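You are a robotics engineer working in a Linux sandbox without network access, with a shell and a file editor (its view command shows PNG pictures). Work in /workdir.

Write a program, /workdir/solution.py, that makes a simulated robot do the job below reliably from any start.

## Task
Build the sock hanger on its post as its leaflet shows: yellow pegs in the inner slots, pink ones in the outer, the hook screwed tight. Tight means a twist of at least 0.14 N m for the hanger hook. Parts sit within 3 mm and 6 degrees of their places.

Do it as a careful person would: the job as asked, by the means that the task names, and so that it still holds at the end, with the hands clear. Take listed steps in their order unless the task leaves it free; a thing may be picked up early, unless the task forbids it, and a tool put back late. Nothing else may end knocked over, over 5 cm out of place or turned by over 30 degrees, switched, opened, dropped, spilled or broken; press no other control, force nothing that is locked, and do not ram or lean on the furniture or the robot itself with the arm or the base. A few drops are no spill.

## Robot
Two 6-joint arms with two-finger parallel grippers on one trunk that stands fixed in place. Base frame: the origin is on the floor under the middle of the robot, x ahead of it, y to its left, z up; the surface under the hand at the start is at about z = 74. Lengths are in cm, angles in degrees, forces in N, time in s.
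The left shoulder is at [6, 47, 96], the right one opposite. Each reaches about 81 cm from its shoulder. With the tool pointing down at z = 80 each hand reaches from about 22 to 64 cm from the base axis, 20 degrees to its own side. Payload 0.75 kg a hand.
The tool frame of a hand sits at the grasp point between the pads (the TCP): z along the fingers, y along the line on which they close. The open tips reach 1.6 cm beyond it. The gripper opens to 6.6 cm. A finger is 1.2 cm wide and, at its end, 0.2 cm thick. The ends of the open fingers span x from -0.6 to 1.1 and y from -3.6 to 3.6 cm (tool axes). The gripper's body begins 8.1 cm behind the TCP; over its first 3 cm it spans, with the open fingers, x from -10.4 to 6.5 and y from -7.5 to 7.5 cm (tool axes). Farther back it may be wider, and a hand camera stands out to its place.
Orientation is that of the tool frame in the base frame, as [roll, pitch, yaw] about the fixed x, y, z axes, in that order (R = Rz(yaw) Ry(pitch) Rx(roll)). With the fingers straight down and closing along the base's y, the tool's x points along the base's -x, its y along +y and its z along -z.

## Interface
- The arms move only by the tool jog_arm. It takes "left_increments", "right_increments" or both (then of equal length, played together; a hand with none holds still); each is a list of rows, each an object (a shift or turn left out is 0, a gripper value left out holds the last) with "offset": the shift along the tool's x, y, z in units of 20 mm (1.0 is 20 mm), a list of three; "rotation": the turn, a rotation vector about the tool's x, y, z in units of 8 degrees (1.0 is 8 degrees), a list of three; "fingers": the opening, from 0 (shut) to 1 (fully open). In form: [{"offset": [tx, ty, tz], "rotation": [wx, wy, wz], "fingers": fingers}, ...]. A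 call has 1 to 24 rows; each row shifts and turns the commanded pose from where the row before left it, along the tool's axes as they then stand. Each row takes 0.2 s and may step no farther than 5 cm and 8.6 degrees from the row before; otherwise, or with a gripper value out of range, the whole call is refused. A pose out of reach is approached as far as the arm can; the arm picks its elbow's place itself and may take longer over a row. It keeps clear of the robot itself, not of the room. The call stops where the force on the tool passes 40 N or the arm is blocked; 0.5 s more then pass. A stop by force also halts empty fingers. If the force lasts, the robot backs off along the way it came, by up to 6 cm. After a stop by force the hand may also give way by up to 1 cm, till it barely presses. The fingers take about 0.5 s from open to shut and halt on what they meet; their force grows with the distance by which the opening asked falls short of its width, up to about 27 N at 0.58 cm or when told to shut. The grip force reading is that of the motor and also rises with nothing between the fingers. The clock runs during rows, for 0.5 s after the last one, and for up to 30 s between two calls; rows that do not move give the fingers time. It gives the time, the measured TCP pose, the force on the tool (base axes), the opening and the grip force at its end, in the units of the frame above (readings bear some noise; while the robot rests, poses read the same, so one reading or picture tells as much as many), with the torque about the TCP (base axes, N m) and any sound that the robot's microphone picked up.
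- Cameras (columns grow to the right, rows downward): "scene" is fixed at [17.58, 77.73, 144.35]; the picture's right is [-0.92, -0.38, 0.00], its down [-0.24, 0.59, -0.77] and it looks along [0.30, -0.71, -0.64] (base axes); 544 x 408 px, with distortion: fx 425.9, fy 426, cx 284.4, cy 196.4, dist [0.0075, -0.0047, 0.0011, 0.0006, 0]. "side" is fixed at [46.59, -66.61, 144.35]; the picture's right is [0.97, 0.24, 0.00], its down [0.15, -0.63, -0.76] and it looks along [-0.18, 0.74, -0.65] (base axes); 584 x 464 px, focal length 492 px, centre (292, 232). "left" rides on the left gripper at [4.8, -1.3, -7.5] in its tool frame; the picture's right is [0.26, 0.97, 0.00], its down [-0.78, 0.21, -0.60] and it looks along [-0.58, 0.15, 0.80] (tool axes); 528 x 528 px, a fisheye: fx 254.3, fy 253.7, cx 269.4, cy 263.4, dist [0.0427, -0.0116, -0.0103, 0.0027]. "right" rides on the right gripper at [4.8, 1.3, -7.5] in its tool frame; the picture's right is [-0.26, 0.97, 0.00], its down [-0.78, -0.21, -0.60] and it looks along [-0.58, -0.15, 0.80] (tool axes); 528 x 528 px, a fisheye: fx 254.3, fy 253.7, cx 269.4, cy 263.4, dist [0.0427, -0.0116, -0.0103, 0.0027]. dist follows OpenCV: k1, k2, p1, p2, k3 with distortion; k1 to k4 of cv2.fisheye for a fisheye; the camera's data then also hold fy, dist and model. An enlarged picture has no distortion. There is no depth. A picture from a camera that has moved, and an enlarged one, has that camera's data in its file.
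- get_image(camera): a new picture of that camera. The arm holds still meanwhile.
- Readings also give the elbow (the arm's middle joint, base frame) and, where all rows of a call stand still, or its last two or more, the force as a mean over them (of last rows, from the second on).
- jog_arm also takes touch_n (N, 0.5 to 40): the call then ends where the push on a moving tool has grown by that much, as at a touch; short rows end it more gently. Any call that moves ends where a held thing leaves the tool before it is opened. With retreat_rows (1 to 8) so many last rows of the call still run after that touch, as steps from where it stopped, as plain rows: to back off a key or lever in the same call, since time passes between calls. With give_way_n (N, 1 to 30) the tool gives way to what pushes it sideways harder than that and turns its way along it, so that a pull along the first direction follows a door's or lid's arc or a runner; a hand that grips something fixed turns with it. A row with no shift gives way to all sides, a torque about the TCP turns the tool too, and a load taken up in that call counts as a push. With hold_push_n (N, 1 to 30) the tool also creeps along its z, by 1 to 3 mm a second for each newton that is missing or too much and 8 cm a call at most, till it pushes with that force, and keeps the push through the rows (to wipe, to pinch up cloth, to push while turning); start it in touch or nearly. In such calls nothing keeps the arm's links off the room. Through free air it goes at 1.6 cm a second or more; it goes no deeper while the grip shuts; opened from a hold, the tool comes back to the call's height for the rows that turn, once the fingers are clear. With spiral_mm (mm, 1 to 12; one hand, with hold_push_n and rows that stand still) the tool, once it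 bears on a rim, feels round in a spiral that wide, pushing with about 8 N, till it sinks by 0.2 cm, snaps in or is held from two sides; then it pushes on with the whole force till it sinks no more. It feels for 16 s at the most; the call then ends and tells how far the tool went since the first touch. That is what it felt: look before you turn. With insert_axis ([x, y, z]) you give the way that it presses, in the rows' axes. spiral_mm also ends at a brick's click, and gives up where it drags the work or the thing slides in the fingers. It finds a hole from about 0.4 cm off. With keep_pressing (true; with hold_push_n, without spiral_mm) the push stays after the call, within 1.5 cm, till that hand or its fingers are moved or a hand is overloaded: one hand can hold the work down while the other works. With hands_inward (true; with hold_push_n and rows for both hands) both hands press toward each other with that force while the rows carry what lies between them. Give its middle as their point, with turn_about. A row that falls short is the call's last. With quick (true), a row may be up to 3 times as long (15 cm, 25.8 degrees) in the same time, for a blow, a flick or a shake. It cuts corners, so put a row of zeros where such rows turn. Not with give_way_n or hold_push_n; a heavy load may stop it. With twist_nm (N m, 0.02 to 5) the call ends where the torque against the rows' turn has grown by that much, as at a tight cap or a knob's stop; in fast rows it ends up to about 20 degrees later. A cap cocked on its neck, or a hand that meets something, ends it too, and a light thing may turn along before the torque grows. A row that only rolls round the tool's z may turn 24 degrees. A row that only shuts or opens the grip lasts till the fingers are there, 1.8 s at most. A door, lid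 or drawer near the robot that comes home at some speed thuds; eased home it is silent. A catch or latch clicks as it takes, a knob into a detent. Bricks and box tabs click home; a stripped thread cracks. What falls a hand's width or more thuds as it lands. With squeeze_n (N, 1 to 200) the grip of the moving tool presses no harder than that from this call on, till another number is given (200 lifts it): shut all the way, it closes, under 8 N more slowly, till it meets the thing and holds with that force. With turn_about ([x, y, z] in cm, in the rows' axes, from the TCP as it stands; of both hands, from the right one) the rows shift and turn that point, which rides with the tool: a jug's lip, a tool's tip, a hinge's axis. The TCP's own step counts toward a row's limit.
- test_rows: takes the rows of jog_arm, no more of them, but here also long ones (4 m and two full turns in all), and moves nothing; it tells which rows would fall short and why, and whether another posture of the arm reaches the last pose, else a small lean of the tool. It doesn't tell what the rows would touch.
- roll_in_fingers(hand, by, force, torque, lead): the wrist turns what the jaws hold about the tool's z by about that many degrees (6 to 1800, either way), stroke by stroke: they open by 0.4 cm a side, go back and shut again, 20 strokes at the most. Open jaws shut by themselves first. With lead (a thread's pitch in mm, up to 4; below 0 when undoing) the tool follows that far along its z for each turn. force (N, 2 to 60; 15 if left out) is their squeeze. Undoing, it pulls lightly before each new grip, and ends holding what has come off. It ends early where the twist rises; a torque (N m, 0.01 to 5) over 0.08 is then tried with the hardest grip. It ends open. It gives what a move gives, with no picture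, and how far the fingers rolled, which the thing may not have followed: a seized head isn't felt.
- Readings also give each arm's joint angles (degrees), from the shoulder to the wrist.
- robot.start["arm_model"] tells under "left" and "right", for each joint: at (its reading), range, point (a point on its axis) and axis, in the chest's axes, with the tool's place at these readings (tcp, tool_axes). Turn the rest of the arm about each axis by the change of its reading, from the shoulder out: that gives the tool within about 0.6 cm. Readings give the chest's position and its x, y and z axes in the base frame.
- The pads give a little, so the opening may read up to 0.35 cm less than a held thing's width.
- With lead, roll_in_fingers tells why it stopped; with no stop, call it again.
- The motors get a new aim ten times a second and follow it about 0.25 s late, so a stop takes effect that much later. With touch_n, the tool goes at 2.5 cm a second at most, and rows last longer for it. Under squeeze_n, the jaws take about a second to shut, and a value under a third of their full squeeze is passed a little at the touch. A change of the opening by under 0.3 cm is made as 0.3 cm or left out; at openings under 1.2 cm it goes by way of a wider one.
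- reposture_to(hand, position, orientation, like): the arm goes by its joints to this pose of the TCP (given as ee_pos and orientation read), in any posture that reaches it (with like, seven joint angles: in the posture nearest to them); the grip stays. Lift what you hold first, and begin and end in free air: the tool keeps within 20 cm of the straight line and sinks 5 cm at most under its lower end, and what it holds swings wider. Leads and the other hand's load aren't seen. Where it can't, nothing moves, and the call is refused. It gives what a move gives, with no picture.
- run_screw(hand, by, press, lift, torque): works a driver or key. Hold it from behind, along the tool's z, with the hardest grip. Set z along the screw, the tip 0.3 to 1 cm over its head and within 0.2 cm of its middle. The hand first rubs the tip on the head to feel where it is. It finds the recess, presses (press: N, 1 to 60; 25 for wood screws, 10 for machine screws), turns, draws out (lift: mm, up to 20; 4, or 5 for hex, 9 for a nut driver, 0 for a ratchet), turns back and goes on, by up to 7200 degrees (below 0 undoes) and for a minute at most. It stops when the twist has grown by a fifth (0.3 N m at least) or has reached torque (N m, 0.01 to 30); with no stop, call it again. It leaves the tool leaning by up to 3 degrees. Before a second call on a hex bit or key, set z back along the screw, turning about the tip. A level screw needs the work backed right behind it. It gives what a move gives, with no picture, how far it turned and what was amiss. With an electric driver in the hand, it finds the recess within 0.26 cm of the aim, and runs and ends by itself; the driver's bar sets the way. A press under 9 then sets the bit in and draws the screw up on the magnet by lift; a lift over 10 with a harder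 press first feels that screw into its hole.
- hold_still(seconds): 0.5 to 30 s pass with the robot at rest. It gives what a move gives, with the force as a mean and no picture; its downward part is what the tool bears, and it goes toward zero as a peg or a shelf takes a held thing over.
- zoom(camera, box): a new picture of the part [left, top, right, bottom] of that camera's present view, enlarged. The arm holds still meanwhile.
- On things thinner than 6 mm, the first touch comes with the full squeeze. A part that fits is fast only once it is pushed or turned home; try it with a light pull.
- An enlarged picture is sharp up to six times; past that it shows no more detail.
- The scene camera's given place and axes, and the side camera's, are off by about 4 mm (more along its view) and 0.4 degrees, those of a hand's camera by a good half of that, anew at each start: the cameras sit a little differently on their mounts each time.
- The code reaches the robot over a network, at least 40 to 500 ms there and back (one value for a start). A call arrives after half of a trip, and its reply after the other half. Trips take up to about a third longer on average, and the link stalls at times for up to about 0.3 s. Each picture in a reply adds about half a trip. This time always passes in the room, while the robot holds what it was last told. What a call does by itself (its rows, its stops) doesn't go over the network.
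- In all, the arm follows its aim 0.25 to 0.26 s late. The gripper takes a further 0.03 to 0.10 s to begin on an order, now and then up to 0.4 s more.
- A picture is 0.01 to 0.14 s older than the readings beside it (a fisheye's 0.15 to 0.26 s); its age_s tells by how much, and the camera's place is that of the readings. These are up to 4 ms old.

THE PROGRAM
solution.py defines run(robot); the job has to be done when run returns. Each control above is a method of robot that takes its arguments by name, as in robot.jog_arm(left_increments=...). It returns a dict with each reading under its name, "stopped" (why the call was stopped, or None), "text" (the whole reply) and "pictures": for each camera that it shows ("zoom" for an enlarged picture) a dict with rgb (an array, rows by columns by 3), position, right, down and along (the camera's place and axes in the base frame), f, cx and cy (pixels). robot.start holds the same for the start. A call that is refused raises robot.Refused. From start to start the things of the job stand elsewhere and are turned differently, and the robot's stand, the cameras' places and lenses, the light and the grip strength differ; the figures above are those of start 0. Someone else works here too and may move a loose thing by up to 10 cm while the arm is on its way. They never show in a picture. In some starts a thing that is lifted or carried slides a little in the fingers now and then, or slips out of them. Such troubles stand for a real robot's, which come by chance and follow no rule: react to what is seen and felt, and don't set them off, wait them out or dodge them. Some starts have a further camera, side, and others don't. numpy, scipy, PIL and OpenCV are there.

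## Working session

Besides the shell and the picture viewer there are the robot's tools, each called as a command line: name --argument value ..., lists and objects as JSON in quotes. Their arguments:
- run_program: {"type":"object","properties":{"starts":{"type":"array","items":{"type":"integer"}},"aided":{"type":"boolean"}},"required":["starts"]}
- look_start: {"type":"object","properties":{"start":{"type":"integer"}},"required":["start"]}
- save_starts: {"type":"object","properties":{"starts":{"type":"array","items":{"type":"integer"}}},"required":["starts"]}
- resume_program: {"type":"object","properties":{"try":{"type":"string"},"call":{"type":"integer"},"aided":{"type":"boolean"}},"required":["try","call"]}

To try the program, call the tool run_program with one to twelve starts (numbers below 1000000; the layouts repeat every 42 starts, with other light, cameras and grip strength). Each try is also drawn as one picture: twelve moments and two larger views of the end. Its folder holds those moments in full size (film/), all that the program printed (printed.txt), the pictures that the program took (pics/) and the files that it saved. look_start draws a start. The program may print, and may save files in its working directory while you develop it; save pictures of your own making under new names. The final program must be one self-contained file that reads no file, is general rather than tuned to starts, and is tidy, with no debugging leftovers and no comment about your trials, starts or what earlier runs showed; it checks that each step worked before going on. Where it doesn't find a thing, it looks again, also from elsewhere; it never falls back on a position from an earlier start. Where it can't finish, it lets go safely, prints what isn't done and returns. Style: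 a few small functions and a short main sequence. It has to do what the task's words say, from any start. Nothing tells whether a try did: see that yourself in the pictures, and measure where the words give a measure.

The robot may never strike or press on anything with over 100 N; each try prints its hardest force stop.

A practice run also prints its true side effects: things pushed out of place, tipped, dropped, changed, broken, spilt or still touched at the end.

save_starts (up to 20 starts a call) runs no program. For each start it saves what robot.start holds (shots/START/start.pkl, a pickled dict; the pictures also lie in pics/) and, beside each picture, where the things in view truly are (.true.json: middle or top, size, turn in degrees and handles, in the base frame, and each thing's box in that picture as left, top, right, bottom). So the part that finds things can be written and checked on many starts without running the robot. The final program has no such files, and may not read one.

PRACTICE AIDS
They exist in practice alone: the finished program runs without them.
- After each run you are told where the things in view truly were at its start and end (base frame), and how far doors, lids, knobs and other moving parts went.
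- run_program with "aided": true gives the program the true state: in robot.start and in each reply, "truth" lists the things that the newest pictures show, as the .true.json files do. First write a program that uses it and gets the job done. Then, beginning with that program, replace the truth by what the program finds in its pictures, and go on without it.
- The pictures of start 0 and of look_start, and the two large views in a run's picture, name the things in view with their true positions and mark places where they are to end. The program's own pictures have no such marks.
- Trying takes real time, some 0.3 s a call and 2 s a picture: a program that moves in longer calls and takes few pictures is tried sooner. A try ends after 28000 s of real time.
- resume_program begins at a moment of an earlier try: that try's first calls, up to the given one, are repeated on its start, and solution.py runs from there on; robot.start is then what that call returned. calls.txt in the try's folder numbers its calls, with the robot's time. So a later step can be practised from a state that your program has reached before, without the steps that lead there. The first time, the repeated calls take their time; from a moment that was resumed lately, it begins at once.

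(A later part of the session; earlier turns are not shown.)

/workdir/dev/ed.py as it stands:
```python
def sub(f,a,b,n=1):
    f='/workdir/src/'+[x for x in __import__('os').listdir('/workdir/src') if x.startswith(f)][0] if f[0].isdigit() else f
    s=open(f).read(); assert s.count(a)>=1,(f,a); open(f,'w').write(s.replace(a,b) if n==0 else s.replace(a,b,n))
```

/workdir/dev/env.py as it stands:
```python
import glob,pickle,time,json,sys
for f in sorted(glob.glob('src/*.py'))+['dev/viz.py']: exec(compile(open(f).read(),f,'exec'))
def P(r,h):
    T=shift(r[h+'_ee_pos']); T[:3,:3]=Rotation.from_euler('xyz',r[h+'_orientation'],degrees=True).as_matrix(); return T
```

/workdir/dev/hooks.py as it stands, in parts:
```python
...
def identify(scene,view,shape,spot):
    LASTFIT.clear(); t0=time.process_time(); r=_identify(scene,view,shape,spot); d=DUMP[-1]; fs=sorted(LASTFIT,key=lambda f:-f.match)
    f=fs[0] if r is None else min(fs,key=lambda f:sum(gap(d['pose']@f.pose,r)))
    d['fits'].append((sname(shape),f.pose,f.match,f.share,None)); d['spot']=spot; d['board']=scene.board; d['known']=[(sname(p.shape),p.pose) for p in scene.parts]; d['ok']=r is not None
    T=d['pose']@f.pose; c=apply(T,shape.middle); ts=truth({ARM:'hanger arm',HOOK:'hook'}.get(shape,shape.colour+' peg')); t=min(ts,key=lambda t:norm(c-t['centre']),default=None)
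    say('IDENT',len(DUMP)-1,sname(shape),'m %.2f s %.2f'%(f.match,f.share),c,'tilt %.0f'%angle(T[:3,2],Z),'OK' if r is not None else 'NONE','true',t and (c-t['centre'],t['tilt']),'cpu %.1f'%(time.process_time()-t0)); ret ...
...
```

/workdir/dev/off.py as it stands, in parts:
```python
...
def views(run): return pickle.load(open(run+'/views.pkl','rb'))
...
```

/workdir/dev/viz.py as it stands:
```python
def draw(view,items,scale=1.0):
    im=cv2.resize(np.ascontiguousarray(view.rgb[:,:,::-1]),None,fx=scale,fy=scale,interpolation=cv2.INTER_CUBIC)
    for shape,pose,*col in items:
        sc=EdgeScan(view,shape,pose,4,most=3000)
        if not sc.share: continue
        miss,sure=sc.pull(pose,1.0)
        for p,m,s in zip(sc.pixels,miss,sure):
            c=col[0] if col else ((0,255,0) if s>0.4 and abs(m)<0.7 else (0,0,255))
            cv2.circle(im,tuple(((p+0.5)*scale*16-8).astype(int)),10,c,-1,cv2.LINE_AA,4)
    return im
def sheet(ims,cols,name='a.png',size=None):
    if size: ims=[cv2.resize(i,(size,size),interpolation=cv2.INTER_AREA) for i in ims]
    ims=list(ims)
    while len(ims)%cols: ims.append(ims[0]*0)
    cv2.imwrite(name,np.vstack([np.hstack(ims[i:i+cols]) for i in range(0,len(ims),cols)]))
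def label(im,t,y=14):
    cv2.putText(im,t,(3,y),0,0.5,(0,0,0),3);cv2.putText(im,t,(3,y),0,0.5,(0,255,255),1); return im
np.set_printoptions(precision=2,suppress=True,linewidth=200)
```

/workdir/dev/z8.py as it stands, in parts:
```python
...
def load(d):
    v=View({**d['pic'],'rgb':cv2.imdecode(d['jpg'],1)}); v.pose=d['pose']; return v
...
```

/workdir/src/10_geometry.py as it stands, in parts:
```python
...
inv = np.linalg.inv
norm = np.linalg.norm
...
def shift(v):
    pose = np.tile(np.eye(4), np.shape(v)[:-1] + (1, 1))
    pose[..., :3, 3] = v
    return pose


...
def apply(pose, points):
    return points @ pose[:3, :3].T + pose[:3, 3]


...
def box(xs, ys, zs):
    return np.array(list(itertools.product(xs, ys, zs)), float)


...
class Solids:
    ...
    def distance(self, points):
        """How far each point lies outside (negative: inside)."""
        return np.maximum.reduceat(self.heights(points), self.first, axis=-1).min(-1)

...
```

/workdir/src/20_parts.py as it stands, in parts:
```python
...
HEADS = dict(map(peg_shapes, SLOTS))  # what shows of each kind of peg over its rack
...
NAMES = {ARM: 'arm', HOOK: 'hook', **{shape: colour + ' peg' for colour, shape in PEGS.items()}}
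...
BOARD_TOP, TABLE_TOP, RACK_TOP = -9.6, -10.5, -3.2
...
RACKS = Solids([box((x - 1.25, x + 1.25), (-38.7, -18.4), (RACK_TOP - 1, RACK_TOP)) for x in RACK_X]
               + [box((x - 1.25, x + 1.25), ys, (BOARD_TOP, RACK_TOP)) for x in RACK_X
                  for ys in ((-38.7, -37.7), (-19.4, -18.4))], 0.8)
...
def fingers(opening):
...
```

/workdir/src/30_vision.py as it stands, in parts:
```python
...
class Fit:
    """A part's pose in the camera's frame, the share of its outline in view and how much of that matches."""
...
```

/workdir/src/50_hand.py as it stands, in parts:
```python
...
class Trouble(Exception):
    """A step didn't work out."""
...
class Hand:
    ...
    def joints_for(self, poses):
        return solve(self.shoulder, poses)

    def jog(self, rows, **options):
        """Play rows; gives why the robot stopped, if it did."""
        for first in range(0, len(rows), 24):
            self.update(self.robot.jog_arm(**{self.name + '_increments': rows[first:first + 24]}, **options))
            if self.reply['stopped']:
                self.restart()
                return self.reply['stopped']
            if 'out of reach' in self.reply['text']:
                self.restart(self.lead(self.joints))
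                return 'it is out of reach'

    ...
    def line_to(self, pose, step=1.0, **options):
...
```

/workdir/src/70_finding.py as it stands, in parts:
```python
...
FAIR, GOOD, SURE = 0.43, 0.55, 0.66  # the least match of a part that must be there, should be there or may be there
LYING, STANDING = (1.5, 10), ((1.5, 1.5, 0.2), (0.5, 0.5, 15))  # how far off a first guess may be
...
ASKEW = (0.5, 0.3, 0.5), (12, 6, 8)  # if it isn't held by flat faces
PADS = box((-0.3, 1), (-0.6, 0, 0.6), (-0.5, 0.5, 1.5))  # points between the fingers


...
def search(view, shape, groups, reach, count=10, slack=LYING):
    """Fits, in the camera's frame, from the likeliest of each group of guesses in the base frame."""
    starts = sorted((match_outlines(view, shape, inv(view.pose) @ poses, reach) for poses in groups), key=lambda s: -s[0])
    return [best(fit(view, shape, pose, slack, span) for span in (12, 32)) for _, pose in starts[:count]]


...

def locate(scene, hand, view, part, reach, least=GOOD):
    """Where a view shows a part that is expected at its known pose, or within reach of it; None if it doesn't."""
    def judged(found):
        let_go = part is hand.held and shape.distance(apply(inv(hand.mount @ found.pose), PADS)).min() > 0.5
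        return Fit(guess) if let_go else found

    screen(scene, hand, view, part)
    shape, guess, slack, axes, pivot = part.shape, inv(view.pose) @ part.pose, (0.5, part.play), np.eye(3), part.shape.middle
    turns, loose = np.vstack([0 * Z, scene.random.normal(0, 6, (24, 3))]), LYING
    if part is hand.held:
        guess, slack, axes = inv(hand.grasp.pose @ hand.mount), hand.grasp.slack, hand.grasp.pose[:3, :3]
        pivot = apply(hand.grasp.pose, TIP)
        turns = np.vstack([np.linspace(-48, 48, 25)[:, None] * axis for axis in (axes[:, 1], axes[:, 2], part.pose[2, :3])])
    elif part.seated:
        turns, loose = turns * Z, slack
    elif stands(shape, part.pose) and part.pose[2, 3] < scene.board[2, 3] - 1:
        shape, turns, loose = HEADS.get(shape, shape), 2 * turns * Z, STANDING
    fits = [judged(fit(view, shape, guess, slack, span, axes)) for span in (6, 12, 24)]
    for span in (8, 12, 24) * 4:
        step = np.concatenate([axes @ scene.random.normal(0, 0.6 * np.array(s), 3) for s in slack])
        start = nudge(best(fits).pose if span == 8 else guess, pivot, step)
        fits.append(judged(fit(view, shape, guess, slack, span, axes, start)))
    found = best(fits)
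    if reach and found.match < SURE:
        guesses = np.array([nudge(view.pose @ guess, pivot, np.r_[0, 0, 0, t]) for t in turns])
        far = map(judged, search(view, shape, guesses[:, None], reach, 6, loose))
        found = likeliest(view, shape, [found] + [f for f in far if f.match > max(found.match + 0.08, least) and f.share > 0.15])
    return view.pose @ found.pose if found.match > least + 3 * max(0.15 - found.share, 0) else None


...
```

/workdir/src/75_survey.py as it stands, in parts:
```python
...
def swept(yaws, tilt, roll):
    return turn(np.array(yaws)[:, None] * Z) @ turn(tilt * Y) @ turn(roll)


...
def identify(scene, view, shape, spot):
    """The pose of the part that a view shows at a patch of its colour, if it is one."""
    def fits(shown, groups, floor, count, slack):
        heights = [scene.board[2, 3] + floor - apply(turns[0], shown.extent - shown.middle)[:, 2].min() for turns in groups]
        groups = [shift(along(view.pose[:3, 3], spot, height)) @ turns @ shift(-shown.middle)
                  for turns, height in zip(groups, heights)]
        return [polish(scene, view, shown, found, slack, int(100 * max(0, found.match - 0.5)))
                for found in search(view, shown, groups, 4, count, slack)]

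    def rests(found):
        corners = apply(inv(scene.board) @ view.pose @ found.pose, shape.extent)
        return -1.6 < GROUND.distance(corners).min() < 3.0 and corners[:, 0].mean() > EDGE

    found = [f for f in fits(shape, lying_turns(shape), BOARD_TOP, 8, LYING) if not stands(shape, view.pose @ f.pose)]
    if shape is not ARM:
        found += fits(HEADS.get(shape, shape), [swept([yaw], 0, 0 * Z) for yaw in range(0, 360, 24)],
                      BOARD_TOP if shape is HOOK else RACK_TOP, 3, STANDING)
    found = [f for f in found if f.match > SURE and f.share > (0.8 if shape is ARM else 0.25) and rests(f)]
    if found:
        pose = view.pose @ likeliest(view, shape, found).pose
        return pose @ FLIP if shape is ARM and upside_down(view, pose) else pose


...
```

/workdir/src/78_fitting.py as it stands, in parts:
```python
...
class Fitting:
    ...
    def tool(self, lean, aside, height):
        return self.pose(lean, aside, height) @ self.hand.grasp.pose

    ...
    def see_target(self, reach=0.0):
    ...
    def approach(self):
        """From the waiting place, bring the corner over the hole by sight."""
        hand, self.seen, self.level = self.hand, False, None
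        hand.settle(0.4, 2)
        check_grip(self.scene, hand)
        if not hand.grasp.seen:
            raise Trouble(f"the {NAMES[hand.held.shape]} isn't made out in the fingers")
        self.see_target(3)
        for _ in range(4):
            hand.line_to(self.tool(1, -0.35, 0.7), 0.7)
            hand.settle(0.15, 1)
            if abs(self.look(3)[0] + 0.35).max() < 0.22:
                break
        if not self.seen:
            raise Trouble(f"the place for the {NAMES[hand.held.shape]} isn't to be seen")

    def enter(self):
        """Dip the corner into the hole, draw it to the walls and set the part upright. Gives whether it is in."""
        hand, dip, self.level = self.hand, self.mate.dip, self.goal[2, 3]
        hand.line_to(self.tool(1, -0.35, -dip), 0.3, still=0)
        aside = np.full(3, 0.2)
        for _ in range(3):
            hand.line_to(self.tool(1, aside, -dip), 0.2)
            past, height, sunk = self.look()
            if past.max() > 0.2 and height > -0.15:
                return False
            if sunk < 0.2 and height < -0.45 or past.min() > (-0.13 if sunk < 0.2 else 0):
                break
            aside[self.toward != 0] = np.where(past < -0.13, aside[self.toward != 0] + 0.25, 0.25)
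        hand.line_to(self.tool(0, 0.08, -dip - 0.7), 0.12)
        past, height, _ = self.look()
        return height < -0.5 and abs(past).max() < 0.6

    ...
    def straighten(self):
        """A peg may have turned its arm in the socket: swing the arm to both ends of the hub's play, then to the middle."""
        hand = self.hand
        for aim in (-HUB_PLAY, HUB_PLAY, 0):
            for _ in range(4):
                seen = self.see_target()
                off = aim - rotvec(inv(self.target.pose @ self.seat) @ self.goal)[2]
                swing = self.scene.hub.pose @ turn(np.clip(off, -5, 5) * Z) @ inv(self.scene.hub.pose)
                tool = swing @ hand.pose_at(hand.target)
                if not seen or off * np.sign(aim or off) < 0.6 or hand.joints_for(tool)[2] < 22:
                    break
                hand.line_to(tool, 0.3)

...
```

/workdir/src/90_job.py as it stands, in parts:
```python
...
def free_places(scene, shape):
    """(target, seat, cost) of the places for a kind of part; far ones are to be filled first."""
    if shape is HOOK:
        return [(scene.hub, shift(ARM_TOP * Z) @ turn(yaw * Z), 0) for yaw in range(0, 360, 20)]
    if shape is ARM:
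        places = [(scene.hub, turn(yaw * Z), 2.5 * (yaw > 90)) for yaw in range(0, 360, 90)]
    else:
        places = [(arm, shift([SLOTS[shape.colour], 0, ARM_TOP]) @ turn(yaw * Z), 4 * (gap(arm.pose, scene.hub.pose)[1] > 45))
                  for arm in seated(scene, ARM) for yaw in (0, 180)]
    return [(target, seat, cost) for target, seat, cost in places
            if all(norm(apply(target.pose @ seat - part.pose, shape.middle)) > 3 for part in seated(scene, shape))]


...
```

```bash
cd /workdir; cat src/85_*; cat dev/hooks.py dev/x18.py; cat dev/st.py
```

```text
# ---------------------------------------------------------------- taking, passing, placing and screwing

EMPTY = 0.35  # fingers that shut closer than this hold nothing
FORK = 3.0  # the opening with which the fingers turn the hook by its ring
TIGHT = 0.4  # N m as the wrist reads it, which leaves room for its friction
FREE_SPOTS = box(range(-11, 13, 4), range(-36, 37, 4), [BOARD_TOP])  # to put a part down, in the board's frame


def sight(scene, hand, part, reach, least):
    """Look at a part that is about to be taken. Gives whether it was made out."""
    giver, view, expected = scene.other(hand), hand.look(around(part, reach)), part.pose
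    pose = locate(scene, hand, view, part, reach, least)
    if pose is None:
        return False
    part.pose = pose
    if part.shape is ARM and upside_down(view, pose):
        part.pose = pose @ FLIP
        if giver.held:
            giver.grasp.pose, giver.grasp.awkward = FLIP @ giver.grasp.pose, NEVER
    if gap(part.pose, expected)[1] > 20 or norm(apply(part.pose - expected, part.shape.middle)) > 2:
        raise Trouble(f'the {NAMES[part.shape]} lies otherwise than was thought')
    return True


def take(scene, hand, part, grasp):
    """Shut the fingers on a part that lies somewhere or is in the other hand."""
    grasp.risk += 1.5
    hand.set_fingers(grasp.opening)
    scene.travel(hand, hand.joints_for(part.pose @ grasp.pose @ shift(-BACK * Z)))
    if not sight(scene, hand, part, 1.5, SURE if part.shape is ARM and not scene.other(hand).held else FAIR):
        scene.forget(part)
        raise Trouble(f"the {NAMES[part.shape]} isn't where it was")
    for back in (1.5, 0):
        if clearance(gripper(part.pose @ grasp.pose, grasp.opening)[1:], scene.things([part]), 0.1) <= 0:
            raise Trouble(f'there is no room to take the {NAMES[part.shape]} this way')
        hand.line_to(part.pose @ grasp.pose @ shift(-back * Z))
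        hand.settle(0.2)
        if hand.miss() > 0.9:
            hand.line_to(hand.pose @ shift(-BACK * Z))
            raise Trouble(f'the {hand.name} hand meets something')
        if back:
            sight(scene, hand, part, 0.6, GOOD)
    hand.set_fingers(0)
    hand.held, hand.grasp = part, copy.copy(grasp)
    if hand.opening < EMPTY or grasp.slack is not ASKEW and abs(hand.opening + 0.1 - grasp.width) > 0.55:
        release(hand)
        scene.forget(part)
        raise Trouble(f'the fingers missed the {NAMES[part.shape]}')
    if hand.opening > grasp.width - 0.05:
        hand.grasp.slack = ASKEW
    grasp.risk, part.play = grasp.risk - 1.5, Part.play


def release(hand):
    hand.follow([hand.joints], still=0)
    hand.set_fingers(hand.grasp.opening)
    hand.held = None
    with contextlib.suppress(Trouble):
        hand.line_to(hand.pose @ shift(-BACK * Z))


def pick_up(scene, part, hand, grasp):
    """Lift a part and, if it lay by the table's edge, take it in over the board."""
    scene.park(scene.other(hand))
    height = Lifting(part).height
    take(scene, hand, part, grasp)
    hand.line_to(shift(height * Z) @ hand.pose_at(hand.target))
    check_grip(scene, hand)
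    inward = -9 - apply(inv(scene.board) @ part.pose, part.shape.middle)[0]
    for rise in (0, 2, 4) if inward > 2 else ():
        goal = like(hand.joints_for(shift([inward, 0, rise]) @ hand.pose_at(hand.target)), hand.target)
        if strain(goal) < NEVER and scene.room(hand, goal, 2) > 1.5 and scene.is_free(hand, hand.target, goal, 1.5):
            hand.follow([goal], pace=2.5)
            break


def hand_over(scene, part, given, taken):
    (giver, _), (taker, grasp) = given, taken
    scene.park(taker)
    scene.travel(giver, meeting(scene, part, given, taken))
    check_grip(scene, giver)
    take(scene, taker, part, grasp)
    release(giver)
    scene.park(giver)
    taker.update(giver.reply)
    check_grip(scene, taker)


def resting_tool(scene, hand, turned):
    """The tool's pose, turned like this but for its heading, with the held part on a free spot; None if there is none."""
    part = hand.held
    corners = np.vstack([apply(turned @ inv(hand.grasp.pose), part.shape.extent), apply(turned, ball(TIP, 1.0))])
    spots = apply(scene.board, FREE_SPOTS[norm(FREE_SPOTS[:, :2], axis=1) > 20])
    tools = (shift(spots)[:, None] @ turn(np.arange(0, 360, 20)[:, None] * Z)
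             @ shift(-np.r_[corners[:, :2].mean(0), corners[:, 2].min()]) @ turned).reshape(-1, 4, 4)
    costs = sum(strain(hand.joints_for(shift(height * Z) @ tools @ shift(-back * Z))) for height, back in ((3, 0), (0, BACK)))
    costs += norm(tools[:, :2, 3] - hand.pose[:2, 3], axis=1) / 20
    things = scene.things()
    return next((tools[k] for k in np.argsort(costs) if costs[k] < NEVER
                 and scene.room(hand, hand.joints_for(tools[k]), 3, things[1:]) >= 3
                 and clearance(gripper(tools[k], hand.grasp.opening) + gripper(tools[k] @ shift(-BACK * Z), hand.grasp.opening),
                               things, 0.5) >= 0.5), None)


def put_down(scene, hand):
    """Set the held part on a free spot of the board; the hook on its disc, if that can be."""
    part = hand.held
    turns = [hand.grasp.pose] * (part.shape is HOOK) + [turn(tilt * Y) for tilt in (180, 150)]
    tool = next((tool for turned in turns if (tool := resting_tool(scene, hand, turned)) is not None), None)
    if tool is None:
        raise Trouble(f'there is no room to put the {NAMES[part.shape]} down')
    scene.park(scene.other(hand))
    scene.travel(hand, hand.joints_for(shift(3 * Z) @ tool))
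    hand.line_to(shift(-0.5 * Z) @ tool, 0.5, touch_n=25)
    release(hand)
    scene.forget(part)


def insert(scene, fitting):
    hand, part, target = fitting.hand, fitting.hand.held, fitting.target
    scene.park(scene.other(hand))
    scene.travel(hand, hand.joints_for(fitting.waiting()))
    hand.grasp.awkward += 2
    if not any(fitting.attempt() for _ in range(3)):
        raise Trouble(f"the {NAMES[part.shape]} doesn't go in")
    if part.shape is PEGS['pink']:
        with contextlib.suppress(Trouble):
            fitting.straighten()
    release(hand)
    part.pose, part.seated, part.play = target.pose @ fitting.seat, True, 2.5
    height = fitting.inspect(part)
    if height is None:
        scene.forget(part)
        raise Trouble(f"the {NAMES[part.shape]} didn't stay in its place")
    if height > 1.0:
        part.pose, part.seated = part.pose @ shift(height * Z), False
        raise Trouble(f'the {NAMES[part.shape]} stands too high')


def fork(hand, hook, tilt, roll, back=0.0):
    """The tool's poses astride the hook's ring, leaning away from the shoulder."""
    middle = apply(hook.pose, RING * Z)
    outward = middle - hand.shoulder
    return (shift(middle) @ turn(np.degrees(np.arctan2(outward[1], outward[0])) * Z) @ turn((180 - tilt) * Y)
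            @ turn(np.multiply.outer(roll, Z)) @ shift((1.1 - back) * Z - TIP))


def see_hook(scene, hand, hook):
    """See how the hook is turned on the hub."""
    view, slack, yaws = hand.look(around(hook, 1)), (0.6, (2, 2, 15)), turn(np.arange(0, 360, 20)[:, None] * Z)
    screen(scene, hand, view, hook)
    rough = best(search(view, HOOK, hook.pose @ yaws[:, None], 2.5, 5, slack))
    found = best(fit(view, HOOK, guess, slack, span) for guess in rough.pose @ yaws for span in (12, 32))
    if found.match < FAIR:
        raise Trouble("the hook isn't to be seen on the hub")
    hook.pose = upright(view.pose @ found.pose)


def stroke(scene, hand, hook, tilt):
    """Turn the hook by up to half a turn, with the fingers as a fork. Gives whether it is tight."""
    def roll_to(roll, limit):
        rolls = np.linspace(hand.target[5], roll, 2 + int(abs(roll - hand.target[5]) / 8))[1:]
        return hand.follow(hand.joints_for(fork(hand, hook, tilt, rolls)), twist_nm=limit)

    see_hook(scene, hand, hook)
    across = inv(fork(hand, hook, tilt, 0))[:3, :3] @ hook.pose[:3, 1]
    first = (np.degrees(np.arctan2(-across[0], across[1])) + 165) % 180 - 165
    hand.follow([hand.joints_for(fork(hand, hook, tilt, first, 5.5))])
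    hand.settle(0.15)
    hand.line_to(fork(hand, hook, tilt, first))
    hand.set_fingers(FORK)
    tight = False
    if roll_to(min(first + 225, 145), 0.15):
        for roll in hand.joints[5] + np.arange(3, 25, 3):
            roll_to(roll, 1.0)
            if tight := -hand.pose[:3, 2] @ hand.reply[hand.name + '_moment'] > TIGHT:
                break
    last = hand.joints[5] - 35
    for _ in range(4):
        if not roll_to(last, 1.0):
            break
    hand.set_fingers(FORK + 1.5)
    hand.line_to(fork(hand, hook, tilt, last, 5.5))
    hook.pose = hook.pose @ turn((first - last) * Z)
    return tight


def screw(scene, hook):
    def cost(choice):
        hand, tilt = choice
        return max(strain(hand.joints_for(fork(hand, hook, tilt, 0, back))) for back in (0, 5.5)) + tilt / 12

    hand, tilt = min(itertools.product(scene.hands, range(0, 45, 2)), key=cost)
    scene.park(scene.other(hand))
    hand.set_fingers(FORK + 1.5)
    scene.travel(hand, hand.joints_for(fork(hand, hook, tilt, scene.random.uniform(-70, 20), 5.5)))
    if not any(stroke(scene, hand, hook, tilt) for _ in range(16)):
        raise Trouble("the hook doesn't get tight")
import pickle,time,traceback
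np.set_printoptions(precision=2,suppress=True,linewidth=250)
LOG=open('log.txt','w'); DUMP=[]; TRUTH=[None]; NOW=[0.0]
def say(*a): print('%6.1f'%NOW[0],*a,file=LOG,flush=True)
def pp(T): return '%s %s'%(T[:3,3],rotvec(T).round(1))
_jog=Hand.jog
def jog(self,rows,**o):
    r=_jog(self,rows,**o); NOW[0]=self.reply['t']; T=self.pose_at(self.target)
    say(self.name[0],len(rows),o or '','q',self.joints.round(),'p',self.pose[:3,3],'err',self.pose[:3,3]-T[:3,3],'lag',self.aim-self.reading,'F',self.reply[self.name+'_ft_force'],self.reply[self.name+'_moment'],'w',self.opening,r or '')
    if o or r: say('   TEXT',[l for l in self.reply['text'].split('\n') if not any(k in l for k in('_ee_pos','_orientation','_ft_force','_moment','_grip_','_joint angles','_elbow','chest ')) and not l.startswith('t:')])
    return r
Hand.jog=jog
class Tap:
    def __init__(s,robot): s.__dict__.update(r=robot,n=0,pics=0,start=robot.start,Refused=robot.Refused); TRUTH[0]=robot.start.get('truth')
    def __getattr__(s,k):
        f=getattr(s.r,k)
        def g(**a):
            r=f(**a); s.n+=1
            if r.get('pictures'): s.pics+=1; TRUTH[0]=r.get('truth'); s.last=list(r['pictures'].values())[0]
            return r
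        return g
_look=Hand.look
def look(self,points=None):
    v=_look(self,points); v.id=len(DUMP); v.hand=self.name
    DUMP.append(dict(hand=self.name,pic={k:x for k,x in self.robot.last.items() if k!='rgb'},jpg=cv2.imencode('.png',v.rgb)[1],pose=v.pose,mount=self.mount,opening=self.opening,truth=TRUTH[0],call=self.robot.n,t=NOW[0],fits=[]))
    say('LOOK',v.id,self.name,'call',self.robot.n); return v
Hand.look=look
def dump(): pickle.dump(DUMP,open('views.pkl','wb'))
def truth(name): return [t for t in TRUTH[0] or [] if name in t['name']]
def sname(s): return {HUB:'HUB',**{v:'HEAD' for v in HEADS.values()},ARM:'ARM',HOOK:'HOOK',PEGS['yellow']:"PEGS['yellow']",PEGS['pink']:"PEGS['pink']"}.get(s)
LASTFIT=[]
_fit=fit
def fit(view,shape,pose,*a,**k):
    f=_fit(view,shape,pose,*a,**k); LASTFIT.append(f); return f
_locate=locate
def locate(scene,hand,view,part,*a,**k):
    LASTFIT.clear(); r=_locate(scene,hand,view,part,*a,**k); f=max(LASTFIT,key=lambda f:f.match) if r is None else min(LASTFIT,key=lambda f:sum(gap(view.pose@f.pose,r)))
    DUMP[view.id]['fits'].append((sname(part.shape),f.pose,f.match,f.share,inv(view.pose)@part.pose)); T=view.pose@f.pose; m=part.shape.middle
    say('  locate',sname(part.shape),'n',len(LASTFIT),'m %.2f s %.2f'%(f.match,f.share),'mid',apply(T,m),'moved',apply(T,m)-apply(part.pose,m),rotvec(T@inv(part.pose)).round(1),'' if r is not None else 'REJECTED'); return r
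SHAPES={'HUB':HUB,'ARM':ARM,'HOOK':HOOK,"PEGS['yellow']":PEGS['yellow'],"PEGS['pink']":PEGS['pink']}
import io
class _P(pickle.Pickler):
    def persistent_id(s,o):
        if isinstance(o,Shape): return 'S'+sname(o)
        if isinstance(o,Tap): return 'robot'
        if isinstance(o,View): return 'view'
        if isinstance(o,Scene): return None
def _state(o): return o.__dict__
def checkpoint(scene,tag='',**extra):
    r=scene.hands[0].robot; allp=[scene.hub]+scene.parts
    def enc(v):
        if isinstance(v,Part): return ('#part',allp.index(v))
        if isinstance(v,Shape): return ('#shape',sname(v))
        if isinstance(v,Hand): return ('#hand',scene.hands.index(v))
        if isinstance(v,Grasp): return ('#grasp',dict(v.__dict__))
        if isinstance(v,(list,tuple)): return ('#seq',type(v)==list,[enc(x) for x in v])
        if isinstance(v,dict): return ('#dict',[(enc(k),enc(x)) for k,x in v.items()])
        return v
    E=lambda o,skip=():{k:enc(v) for k,v in o.__dict__.items() if k not in skip}
    st=dict(parts=[E(p) for p in allp],hands=[E(h,('robot','lens','reply')) for h in scene.hands],lens=[{k:x for k,x in h.lens.__dict__.items() if k not in('rgb','image','masks','screens')} for h in scene.hands],scene=E(scene,('hands','hub','parts')),extra={k:enc(v) for k,v in extra.items()},n=r.n)
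    pickle.dump(st,open('state_%d.pkl'%r.n,'wb')); say('CHECKPOINT',r.n,tag)
def restore(robot,st):
    scene=Scene.__new__(Scene); robot.n=st['n']; allp=[Part.__new__(Part) for _ in st['parts']]; scene.hands=[Hand.__new__(Hand) for _ in range(2)]
    def dec(v):
        if isinstance(v,tuple) and v and isinstance(v[0],str):
            if v[0]=='#part': return allp[v[1]]
            if v[0]=='#shape': return SHAPES[v[1]]
            if v[0]=='#hand': return scene.hands[v[1]]
            if v[0]=='#grasp': g=Grasp.__new__(Grasp); g.__dict__.update(v[1]); return g
            if v[0]=='#seq': return (list if v[1] else tuple)(dec(x) for x in v[2])
            if v[0]=='#dict': return {dec(k):dec(x) for k,x in v[1]}
        return v
    for o,d in zip(allp+scene.hands+[scene],st['parts']+st['hands']+[st['scene']]): o.__dict__.update({k:dec(v) for k,v in d.items()})
    scene.hub,scene.parts=allp[0],allp[1:]; scene.hub.seated,scene.hub.play=True,1.5
    for h in scene.hands: h.__dict__.setdefault('grasp',None); h.sense=-np.sign(h.shoulder[1])
    scene.__dict__.setdefault('hints',[])
    for h,l in zip(scene.hands,st['lens']):
        h.robot=robot; h.lens=View.__new__(View); h.lens.__dict__.update(l,rgb=np.zeros((528,528,3),np.uint8)); h.update(robot.start)
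    return scene,{k:dec(v) for k,v in st['extra'].items()}
STATE=None; LASTPART=[None]
_flook=Fitting.look
def flook(self,*a):
    r=_flook(self,*a); rel=inv(self.goal)@self.hand.held.pose
    say('FIT past',r[0],'h %.2f'%r[1],'rot',rotvec(rel).round(1),'F',self.hand.reply[self.hand.name+'_ft_force'],'goal',self.goal[:3,3]-r[2]*Z,rotvec(inv(self.target.pose@self.seat)@self.goal).round(1)); return r
Fitting.look=flook
def traced(name,show=lambda r:r,owner=None):
    g=getattr(owner,name) if owner else globals()[name]
    def f(*a,**k):
        t0=time.process_time()
        try: r=g(*a,**k)
        except Trouble as t: say('STEP',name,'TROUBLE',t); raise
        say('STEP',name,show(r),'cpu %.1f'%(time.process_time()-t0)); return r
    setattr(owner,name,f) if owner else globals().__setitem__(name,f)
def gname(h,g):
    p=apply(g.pose,TIP); return '%s tip%s z%s x%s w%.1f'%(h.name[0],p.round(1),g.pose[:3,2].round(1),g.pose[:3,0].round(1),g.width)
def showplan(r):
    part,chain,f=r; LASTPART[0]=part; return '%s %s | %s | cost %.1f seat %s entry %s'%(sname(part.shape),apply(part.pose,part.shape.middle).round(1),' > '.join(gname(*h) for h in chain),f.cost,apply(f.goal,part.shape.middle).round(1),f.toward)
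traced('choose',showplan)
for n in ('pick_up','hand_over','insert','recover','stroke','screw','survey','put_down'): traced(n)
for n in ('enter','push','inspect','straighten'): traced(n,owner=Fitting)
_see=Fitting.see_target
def see_target(self,*a):
    r=_see(self,*a)
    if self.target.shape is ARM:
        c=apply(self.target.pose,ARM.middle); t=min(truth('hanger arm'),key=lambda t:norm(c-t['centre']),default=None); h=truth('hub')
        say('YAW',r,'%.1f'%rotvec(inv(self.target.pose@self.seat)@self.goal)[2],'true',t and (t['yaw']+90)%90-45,'hub',h and h[0]['yaw']+45)
    return r
Fitting.see_target=see_target
_identify=identify
def identify(scene,view,shape,spot):
    LASTFIT.clear(); t0=time.process_time(); r=_identify(scene,view,shape,spot); d=DUMP[-1]; fs=sorted(LASTFIT,key=lambda f:-f.match)
    f=fs[0] if r is None else min(fs,key=lambda f:sum(gap(d['pose']@f.pose,r)))
    d['fits'].append((sname(shape),f.pose,f.match,f.share,None)); d['spot']=spot; d['board']=scene.board; d['known']=[(sname(p.shape),p.pose) for p in scene.parts]; d['ok']=r is not None
    T=d['pose']@f.pose; c=apply(T,shape.middle); ts=truth({ARM:'hanger arm',HOOK:'hook'}.get(shape,shape.colour+' peg')); t=min(ts,key=lambda t:norm(c-t['centre']),default=None)
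    say('IDENT',len(DUMP)-1,sname(shape),'m %.2f s %.2f'%(f.match,f.share),c,'tilt %.0f'%angle(T[:3,2],Z),'OK' if r is not None else 'NONE','true',t and (c-t['centre'],t['tilt']),'cpu %.1f'%(time.process_time()-t0)); return r
def true_all():
    return {t['name']+str(t['centre']):t for d in DUMP for t in d['truth'] or []}

_ud=upside_down
def upside_down(view,pose):
    r=_ud(view,pose)
    if r: say('STEP FLIPPED view',getattr(view,'id',None))
    return r
def report(scene): return ''.join(str(len(seated(scene,s))) for s in NEEDED)
_run=run; SC=[None]
_install=install
def install(scene,shape):
    _install(scene,shape); part=LASTPART[0]
    if part: say('STEP truth',[(t['name'][:10],t['centre'],t['tilt']) for t in TRUTH[0] or [] if norm(t['centre']-apply(part.pose,shape.middle))<3.5])
    checkpoint(scene,NAMES[shape])
_gr=get_ready
def get_ready(scene): SC[0]=scene; _gr(scene)
_ready=find_parts
def find_parts(scene):
    _ready(scene); say('STEP missing',[sname(s) for s in missing(scene)]); checkpoint(scene,'survey')
_stand=stand_hook
def stand_hook(scene): _stand(scene); checkpoint(scene,'stood')
def run(robot):
    robot=Tap(robot); t0=time.time()
    try:
        if STATE:
            scene,_=restore(robot,STATE); SC[0]=scene
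            if not any(p.seated for p in scene.parts): persist(scene,stand_hook)
            for shape,count in NEEDED.items():
                for _ in range(count-len(seated(scene,shape))): persist(scene,install,shape)
            withdraw(scene)
        else: _run(robot)
    except Exception as e: say(traceback.format_exc()); print('EXC',repr(e)[:80],end=' ')
    finally: print(report(SC[0]),'cpu %.0f real %.0f'%(time.process_time(),time.time()-t0)); dump()
# compact story of runs
import re,sys,glob
for r in sys.argv[1:]:
  for f in sorted(glob.glob(r+'/log.txt'),key=lambda f:int(re.search(r'start(\d+)',f)[1])):
    out=[]; last=None
    for l in open(f):
        m=re.match(r'\s*([\d.]+) STEP (\w+) (.*)',l)
        if not m:
            if re.match(r'\w*(Error|Refused)',l): out.append('!!'+l.strip()[:80])
            continue
        t,k,rest=m.groups(); t=int(float(t))
        if 'TROUBLE' in rest:
            msg='[%d %s:%s]'%(t,k,rest[8:].replace('the ','')[:34])
            if rest==last and k=='choose': continue
            out.append(msg); last=rest
        elif k=='choose': cur=rest.split()[0].replace("PEGS['",'')[0].upper(); last=None
        elif k=='pick_up': out.append(' '+cur)
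        elif k=='hand_over': out.append('>')
        elif k=='enter': out.append('+' if 'True' in rest else '-')
        elif k=='inspect': v=rest.split()[0]; out.append('(None)' if v=='None' else '(%.1f)'%float(v) if abs(float(v))>0.35 else '')
        elif k=='stroke': out.append('T' if 'True' in rest else 's')
        elif k=='put_down': out.append('v')
        elif k=='FLIPPED': out.append('F')
        elif k=='missing': out.append(rest.strip('[]'))
    print(f.split('/')[1],''.join(out),'t=%d'%t)
```

```bash
cd /workdir; cat dev/z7.py; ls old | tail -5; ls runs | tail -12; df -h /workdir | tail -1
```

```text
exec(open('dev/env.py').read())
np.set_printoptions(precision=2,suppress=True,linewidth=200)
PAD=box((-0.2,0.33,0.85),[0],(-1.5,-0.5,0.5,1.5))
def depths(s,T,w): return np.array([s.distance(apply(T,PAD+side*w/2*Y)).min() for side in (1,-1)])
for s in NAMES: print(NAMES[s],[np.round(np.percentile([abs(depths(s,g.pose,g.width)).max() for g in grasps(s) if (g.slack is ASKEW)==k],[50,90,100]),2) for k in (0,1)])
R=[]
for f in sorted(glob.glob('runs/03[89]_*/views.pkl')+glob.glob('runs/04[12]_*/views.pkl')):
    D=pickle.load(open(f,'rb')); n=0
    for i,d in enumerate(D):
        for s,p,m,sh,g in d['fits']:
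            if g is None or s=='HUB' or m<0.55: continue
            s=eval(s); dist=lambda p:depths(s,inv(d['mount']@p),d['opening'])
            if abs(dist(g)).max()<0.33:
                R.append(abs(dist(p)).max())
                if R[-1]>0.42: print(f[5:-10],i,NAMES[s],dist(p),'m %.2f w %.1f'%(m,d['opening']),'moved %.1f %.0f'%gap(p,g))
print(len(R),np.percentile(R,[50,90,99,99.9]))
src_034
src_038
src_041
src_042
src_pre035
041_start36
041_start99
042_start141
042_start37
042_start39
042_start41
042_start43
042_start44
042_start45
042_start46
042_start72
042_start76
/dev/vda        252G   17G   66G  20% /
```

```bash
cd /workdir; cat > dev/z9.py <<'E'
import re,glob,numpy as np
rows=[]
for f in sorted(glob.glob('runs/04[12]_*/log.txt')+glob.glob('runs/039_*/log.txt')):
    L=open(f).read().split('\n'); last=None; fits=[]
    for i,l in enumerate(L):
        m=re.match(r'\s*([\d.]+) ([lr]) \d+ .*?q \[(.*?)\] p .*?err \[(.*?)\]',l)
        if m: last=(float(m[1]),np.array(m[3].split(),float),np.array(m[4].split(),float))
        if ' FIT past' in l: fits.append((last,float(re.search(r' h (\S+)',l)[1])))
        if 'STEP choose' in l: kind=l.split()[3]
        if 'STEP enter' in l:
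            j3=min(x[0][1][2] for x in fits); free=[np.linalg.norm(x[0][2]) for x in fits if x[1]>0.3]
            rows.append((j3,max(free or [0]),fits[-1][1],'True' in l,kind,f[5:-8],last[0])); fits=[]
        if 'STEP insert' in l or 'STEP push' in l: fits=[]
rows.sort()
for r in rows[:16]: print('%.0f %.2f %.2f'%r[:3],*r[3:])
print(len(rows)); rows.sort(key=lambda r:-r[1])
for r in rows[:10]: print('%.0f %.2f %.2f'%r[:3],*r[3:])
print(); rows.sort(key=lambda r:r[2])
for r in rows[:6]: print('%.0f %.2f %.2f'%r[:3],*r[3:])
for k in ('ARM','HOOK','PEGS'): print(k,np.percentile([r[2] for r in rows if r[3] and r[4].startswith(k)],[0,1,50,99,100]))
E
python dev/z9.py
```

```text
18 0.00 -5.82 True PEGS['yellow'] 042_start41 1125.8
27 0.00 -1.07 True PEGS['yellow'] 042_start76 1224.1
27 0.09 -0.91 True PEGS['yellow'] 041_start28 953.8
36 0.31 -1.05 True PEGS['yellow'] 041_start34 1346.5
37 0.00 -1.96 True PEGS['pink'] 039_start56 1404.0
37 0.44 -1.92 True PEGS['pink'] 039_start64 1243.2
38 0.00 -1.96 True PEGS['yellow'] 039_start56 1162.0
38 0.09 -0.73 True PEGS['pink'] 042_start76 1527.5
38 0.26 -1.92 True ARM 039_start56 703.8
40 0.00 0.02 False PEGS['yellow'] 039_start64 997.8
40 0.12 -0.80 True PEGS['pink'] 041_start28 1208.4
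40 0.33 -0.87 True HOOK 041_start32 506.2
41 0.19 -1.53 True PEGS['pink'] 041_start106 1141.7
41 0.22 -1.15 True PEGS['yellow'] 041_start106 954.0
42 0.15 -0.74 True PEGS['pink'] 041_start28 1188.0
42 0.26 0.06 False HOOK 041_start32 462.8
386
72 0.58 -1.44 True PEGS['yellow'] 041_start34 1296.2
66 0.57 -1.90 True ARM 039_start57 523.8
70 0.54 -1.44 True ARM 042_start41 342.0
60 0.49 -1.41 True PEGS['pink'] 042_start76 1450.6
63 0.49 -1.65 True ARM 042_start39 286.9
76 0.46 -1.46 True PEGS['yellow'] 041_start36 1210.2
88 0.46 -1.50 True PEGS['pink'] 041_start33 1544.8
48 0.45 -1.71 True ARM 039_start25 654.8
65 0.45 -1.24 True PEGS['pink'] 042_start72 1323.2
68 0.44 -1.39 True PEGS['pink'] 041_start31 1379.1

18 0.00 -5.82 True PEGS['yellow'] 042_start41 1125.8
61 0.00 -2.68 True PEGS['pink'] 039_start25 1449.0
45 0.00 -2.53 True PEGS['pink'] 039_start64 1398.8
54 0.32 -2.35 True PEGS['yellow'] 039_start25 1074.1
48 0.00 -2.25 True PEGS['yellow'] 039_start64 1024.9
60 0.09 -2.20 True PEGS['yellow'] 042_start45 1068.8
ARM [-2.11   -2.0524 -1.66   -1.0885 -1.02  ]
HOOK [-1.16   -1.1281 -0.97   -0.8345 -0.82  ]
PEGS [-5.82   -2.4778 -1.445  -0.6929 -0.55  ]
```

```bash
cd /workdir; cat > /tmp/e1.py <<'E'
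exec(open('/workdir/dev/ed.py').read())
sub('70', "PADS = box((-0.3, 1), (-0.6, 0, 0.6), (-0.5, 0.5, 1.5))  # points between the fingers\n",
          "PAD = box((-0.2, 0.33, 0.85), [0], (-1.5, -0.5, 0.5, 1.5))  # points on a shut finger's pad\n")
sub('70', '''def locate(scene, hand, view, part, reach, least=GOOD):
    """Where a view shows a part that is expected at its known pose, or within reach of it; None if it doesn't."""
    def judged(found):
        let_go = part is hand.held and shape.distance(apply(inv(hand.mount @ found.pose), PADS)).min() > 0.5
        return Fit(guess) if let_go else found
''', '''def pinched(hand, pose):
    """Whether the held part, at this pose in the camera's frame, would lie against both pads."""
    pads = [apply(inv(hand.mount @ pose), PAD + side * hand.opening / 2 * Y) for side in (-1, 1)]
    return all(abs(hand.held.shape.distance(pad).min()) < 0.5 for pad in pads)


def locate(scene, hand, view, part, reach, least=GOOD):
    """Where a view shows a part that is expected at its known pose, or within reach of it; None if it doesn't."""
    def judged(found):
        return found if part is not hand.held or pinched(hand, found.pose) else Fit(guess)
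''')
sub('78', '''        self.see_target(3)
        for _ in range(4):
            hand.line_to(self.tool(1, -0.35, 0.7), 0.7)
''', '''        self.see_target(3)
        for _ in range(4):
            if not all(map(hand.reaches, (self.tool(1, -0.35, 0.7), self.tool(1, 0, -1), self.tool(0, 0, -self.mate.carry)))):
                raise Trouble(f'the place for the {NAMES[hand.held.shape]} is too far for this grip')
            hand.line_to(self.tool(1, -0.35, 0.7), 0.7)
''')
sub('78', "        return height < -0.5 and abs(past).max() < 0.6", "        return -dip - 2.5 < height < -0.5 and abs(past).max() < 0.6")
sub('78', "or hand.joints_for(tool)[2] < 22:", "or not hand.reaches(tool):")
sub('50', '''    def jog(self, rows, **options):''', '''    def reaches(self, pose):
        """Whether the elbow stays bent enough at this pose not to sag."""
        return self.joints_for(pose)[2] > 23

    def jog(self, rows, **options):''')
E
python /tmp/e1.py; grep -n "swept(\[yaw\]" src/75*; python - <<'E'
import json,glob
ys=set()
for f in glob.glob('/workdir/shots/*/pics/*scene*.true.json')+glob.glob('/workdir/shots/*/*scene*.true.json'):
    d=json.load(open(f)); d=d if isinstance(d,list) else d.get('things',d)
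    for t in d:
        if 'peg' in t['name'] and 'rack' not in t['name']: ys.add((round(t['yaw']),round(t['tilt'])))
print(ys)
E
```

```text
43:        found += fits(HEADS.get(shape, shape), [swept([yaw], 0, 0 * Z) for yaw in range(0, 360, 24)],
{(-90, 0)}
```

```bash
cd /workdir; cat > /tmp/e2.py <<'E'
exec(open('/workdir/dev/ed.py').read())
sub('75', '''    if shape is not ARM:
        found += fits(HEADS.get(shape, shape), [swept([yaw], 0, 0 * Z) for yaw in range(0, 360, 24)],
                      BOARD_TOP if shape is HOOK else RACK_TOP, 3, STANDING)
''', '''    if shape is HOOK:
        found += fits(HOOK, [swept([yaw], 0, 0 * Z) for yaw in range(0, 360, 24)], BOARD_TOP, 3, STANDING)
    elif shape in HEADS:
        found += fits(HEADS[shape], [swept([yaw], 0, 0 * Z) for yaw in (82, 90, 98)], RACK_TOP, 3, STANDING)
''')
E
python /tmp/e2.py; cat dev/env.py; cat dev/off.py; grep -h "IDENT.*PEGS.*OK" runs/042*/log.txt | head -5; ls dev
```

```text
import glob,pickle,time,json,sys
for f in sorted(glob.glob('src/*.py'))+['dev/viz.py']: exec(compile(open(f).read(),f,'exec'))
def P(r,h):
    T=shift(r[h+'_ee_pos']); T[:3,:3]=Rotation.from_euler('xyz',r[h+'_orientation'],degrees=True).as_matrix(); return T
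exec(open('dev/u11.py').read().split("if __name__")[0])
def views(run): return pickle.load(open(run+'/views.pkl','rb'))
def load(d):
    v=View({**d['pic'],'rgb':cv2.imdecode(d['jpg'],1)}); v.pose=d['pose']; return v
  85.2 IDENT 21 PEGS['yellow'] m 0.79 s 1.00 [ 48.65 -34.55  78.68] tilt 1 OK true (array([ 0.95,  0.45, -0.32]), 0) cpu 1.8
  85.2 IDENT 22 PEGS['yellow'] m 0.82 s 1.00 [ 40.5  -39.77  78.7 ] tilt 0 OK true (array([ 0.8 ,  0.23, -0.3 ]), 0) cpu 2.1
  85.2 IDENT 23 PEGS['yellow'] m 0.83 s 0.77 [ 40.43 -29.6   78.3 ] tilt 1 OK true (array([ 0.73,  0.4 , -0.7 ]), 0) cpu 1.9
  85.2 IDENT 24 PEGS['yellow'] m 0.84 s 0.34 [ 48.53 -24.46  78.83] tilt 1 OK true (array([ 0.83,  0.54, -0.17]), 0) cpu 1.3
  85.2 IDENT 25 PEGS['pink'] m 0.83 s 1.00 [ 48.74 -39.83  78.55] tilt 1 OK true (array([ 1.04,  0.17, -0.45]), 0) cpu 1.4
base0.py
base1.py
common.py
ed.py
endcheck.py
env.py
ev.py
hk.py
hooks.py
hubobs.pkl
hubpath.py
lg.sh
lib.py
off.py
q.sh
seg.sh
shapes0.py
show.py
st.py
t1.py
t10.py
t2.py
t3.py
t4.py
t5.py
t6.py
t7.py
t8.py
t9.py
u1.py
u10.py
u11.py
u12.py
u13.py
u14.py
u15.py
u16.py
u17.py
u18.py
u19.py
u2.py
u20.py
u21.py
u3.py
u4.py
u5.py
u6.py
u7.py
u8.py
u9.py
v1.py
v2.py
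v3.py
v4.py
v5.py
v6.py
v7.py
viz.py
w1.py
w2.py
w3.py
w4.py
w5.py
w6.py
w7.py
w8.py
w9.py
x1.py
x10.py
x11.py
x12.py
x13.py
x14.py
x15.py
x16.py
x17.py
x18.py
x19.py
x2.py
x20.py
x21.py
x3.py
x4.py
x5.py
x6.py
x7.py
x8.py
x9.py
y1.py
y2.py
y3.py
y4.py
y5.py
y6.py
y7.py
y8.py
y9.py
yaws.py
z1.py
z10.py
z2.py
z3.py
z4.py
z5.py
z6.py
z7.py
z8.py
z9.py
```

```bash
cd /workdir; cat > dev/z11.py <<'E'
exec(open('dev/off.py').read())
out=[]
for run in ('runs/042_start43','runs/042_start39','runs/042_start141'):
    for i,d in enumerate(views(run)):
        if 'spot' in d and d['fits'] and d['fits'][-1][0].startswith('PEGS') and d['t']<200:
            s,p,m,sh,_=d['fits'][-1]; T=d['pose']@p
            class S: pass
            sc=S(); sc.board=d['board']; sc.random=np.random.default_rng(0)
            v=load(d); 
            v.screens=[(fingers(round(d['opening'],1)),inv(d['mount']),0.06),(RACKS,inv(v.pose)@shift(-0.7*Z)@sc.board,0)]
            r=identify(sc,v,eval(s),d['spot'])
            yaw=lambda T:np.degrees(np.arctan2(T[1,0],T[0,0]))%180
            print(run[5:],i,s,d['ok'],'old %.0f'%yaw(T),'new',r is not None and '%.0f d=%.2f'%(yaw(r),norm(r[:3,3]-T[:3,3])))
E
python dev/z11.py
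```

```text
Traceback (most recent call last):
  File "/workdir/dev/z11.py", line 11, in <module>
    r=identify(sc,v,eval(s),d['spot'])
  File "<string>", line 111, in identify
IndexError: list index out of range
```

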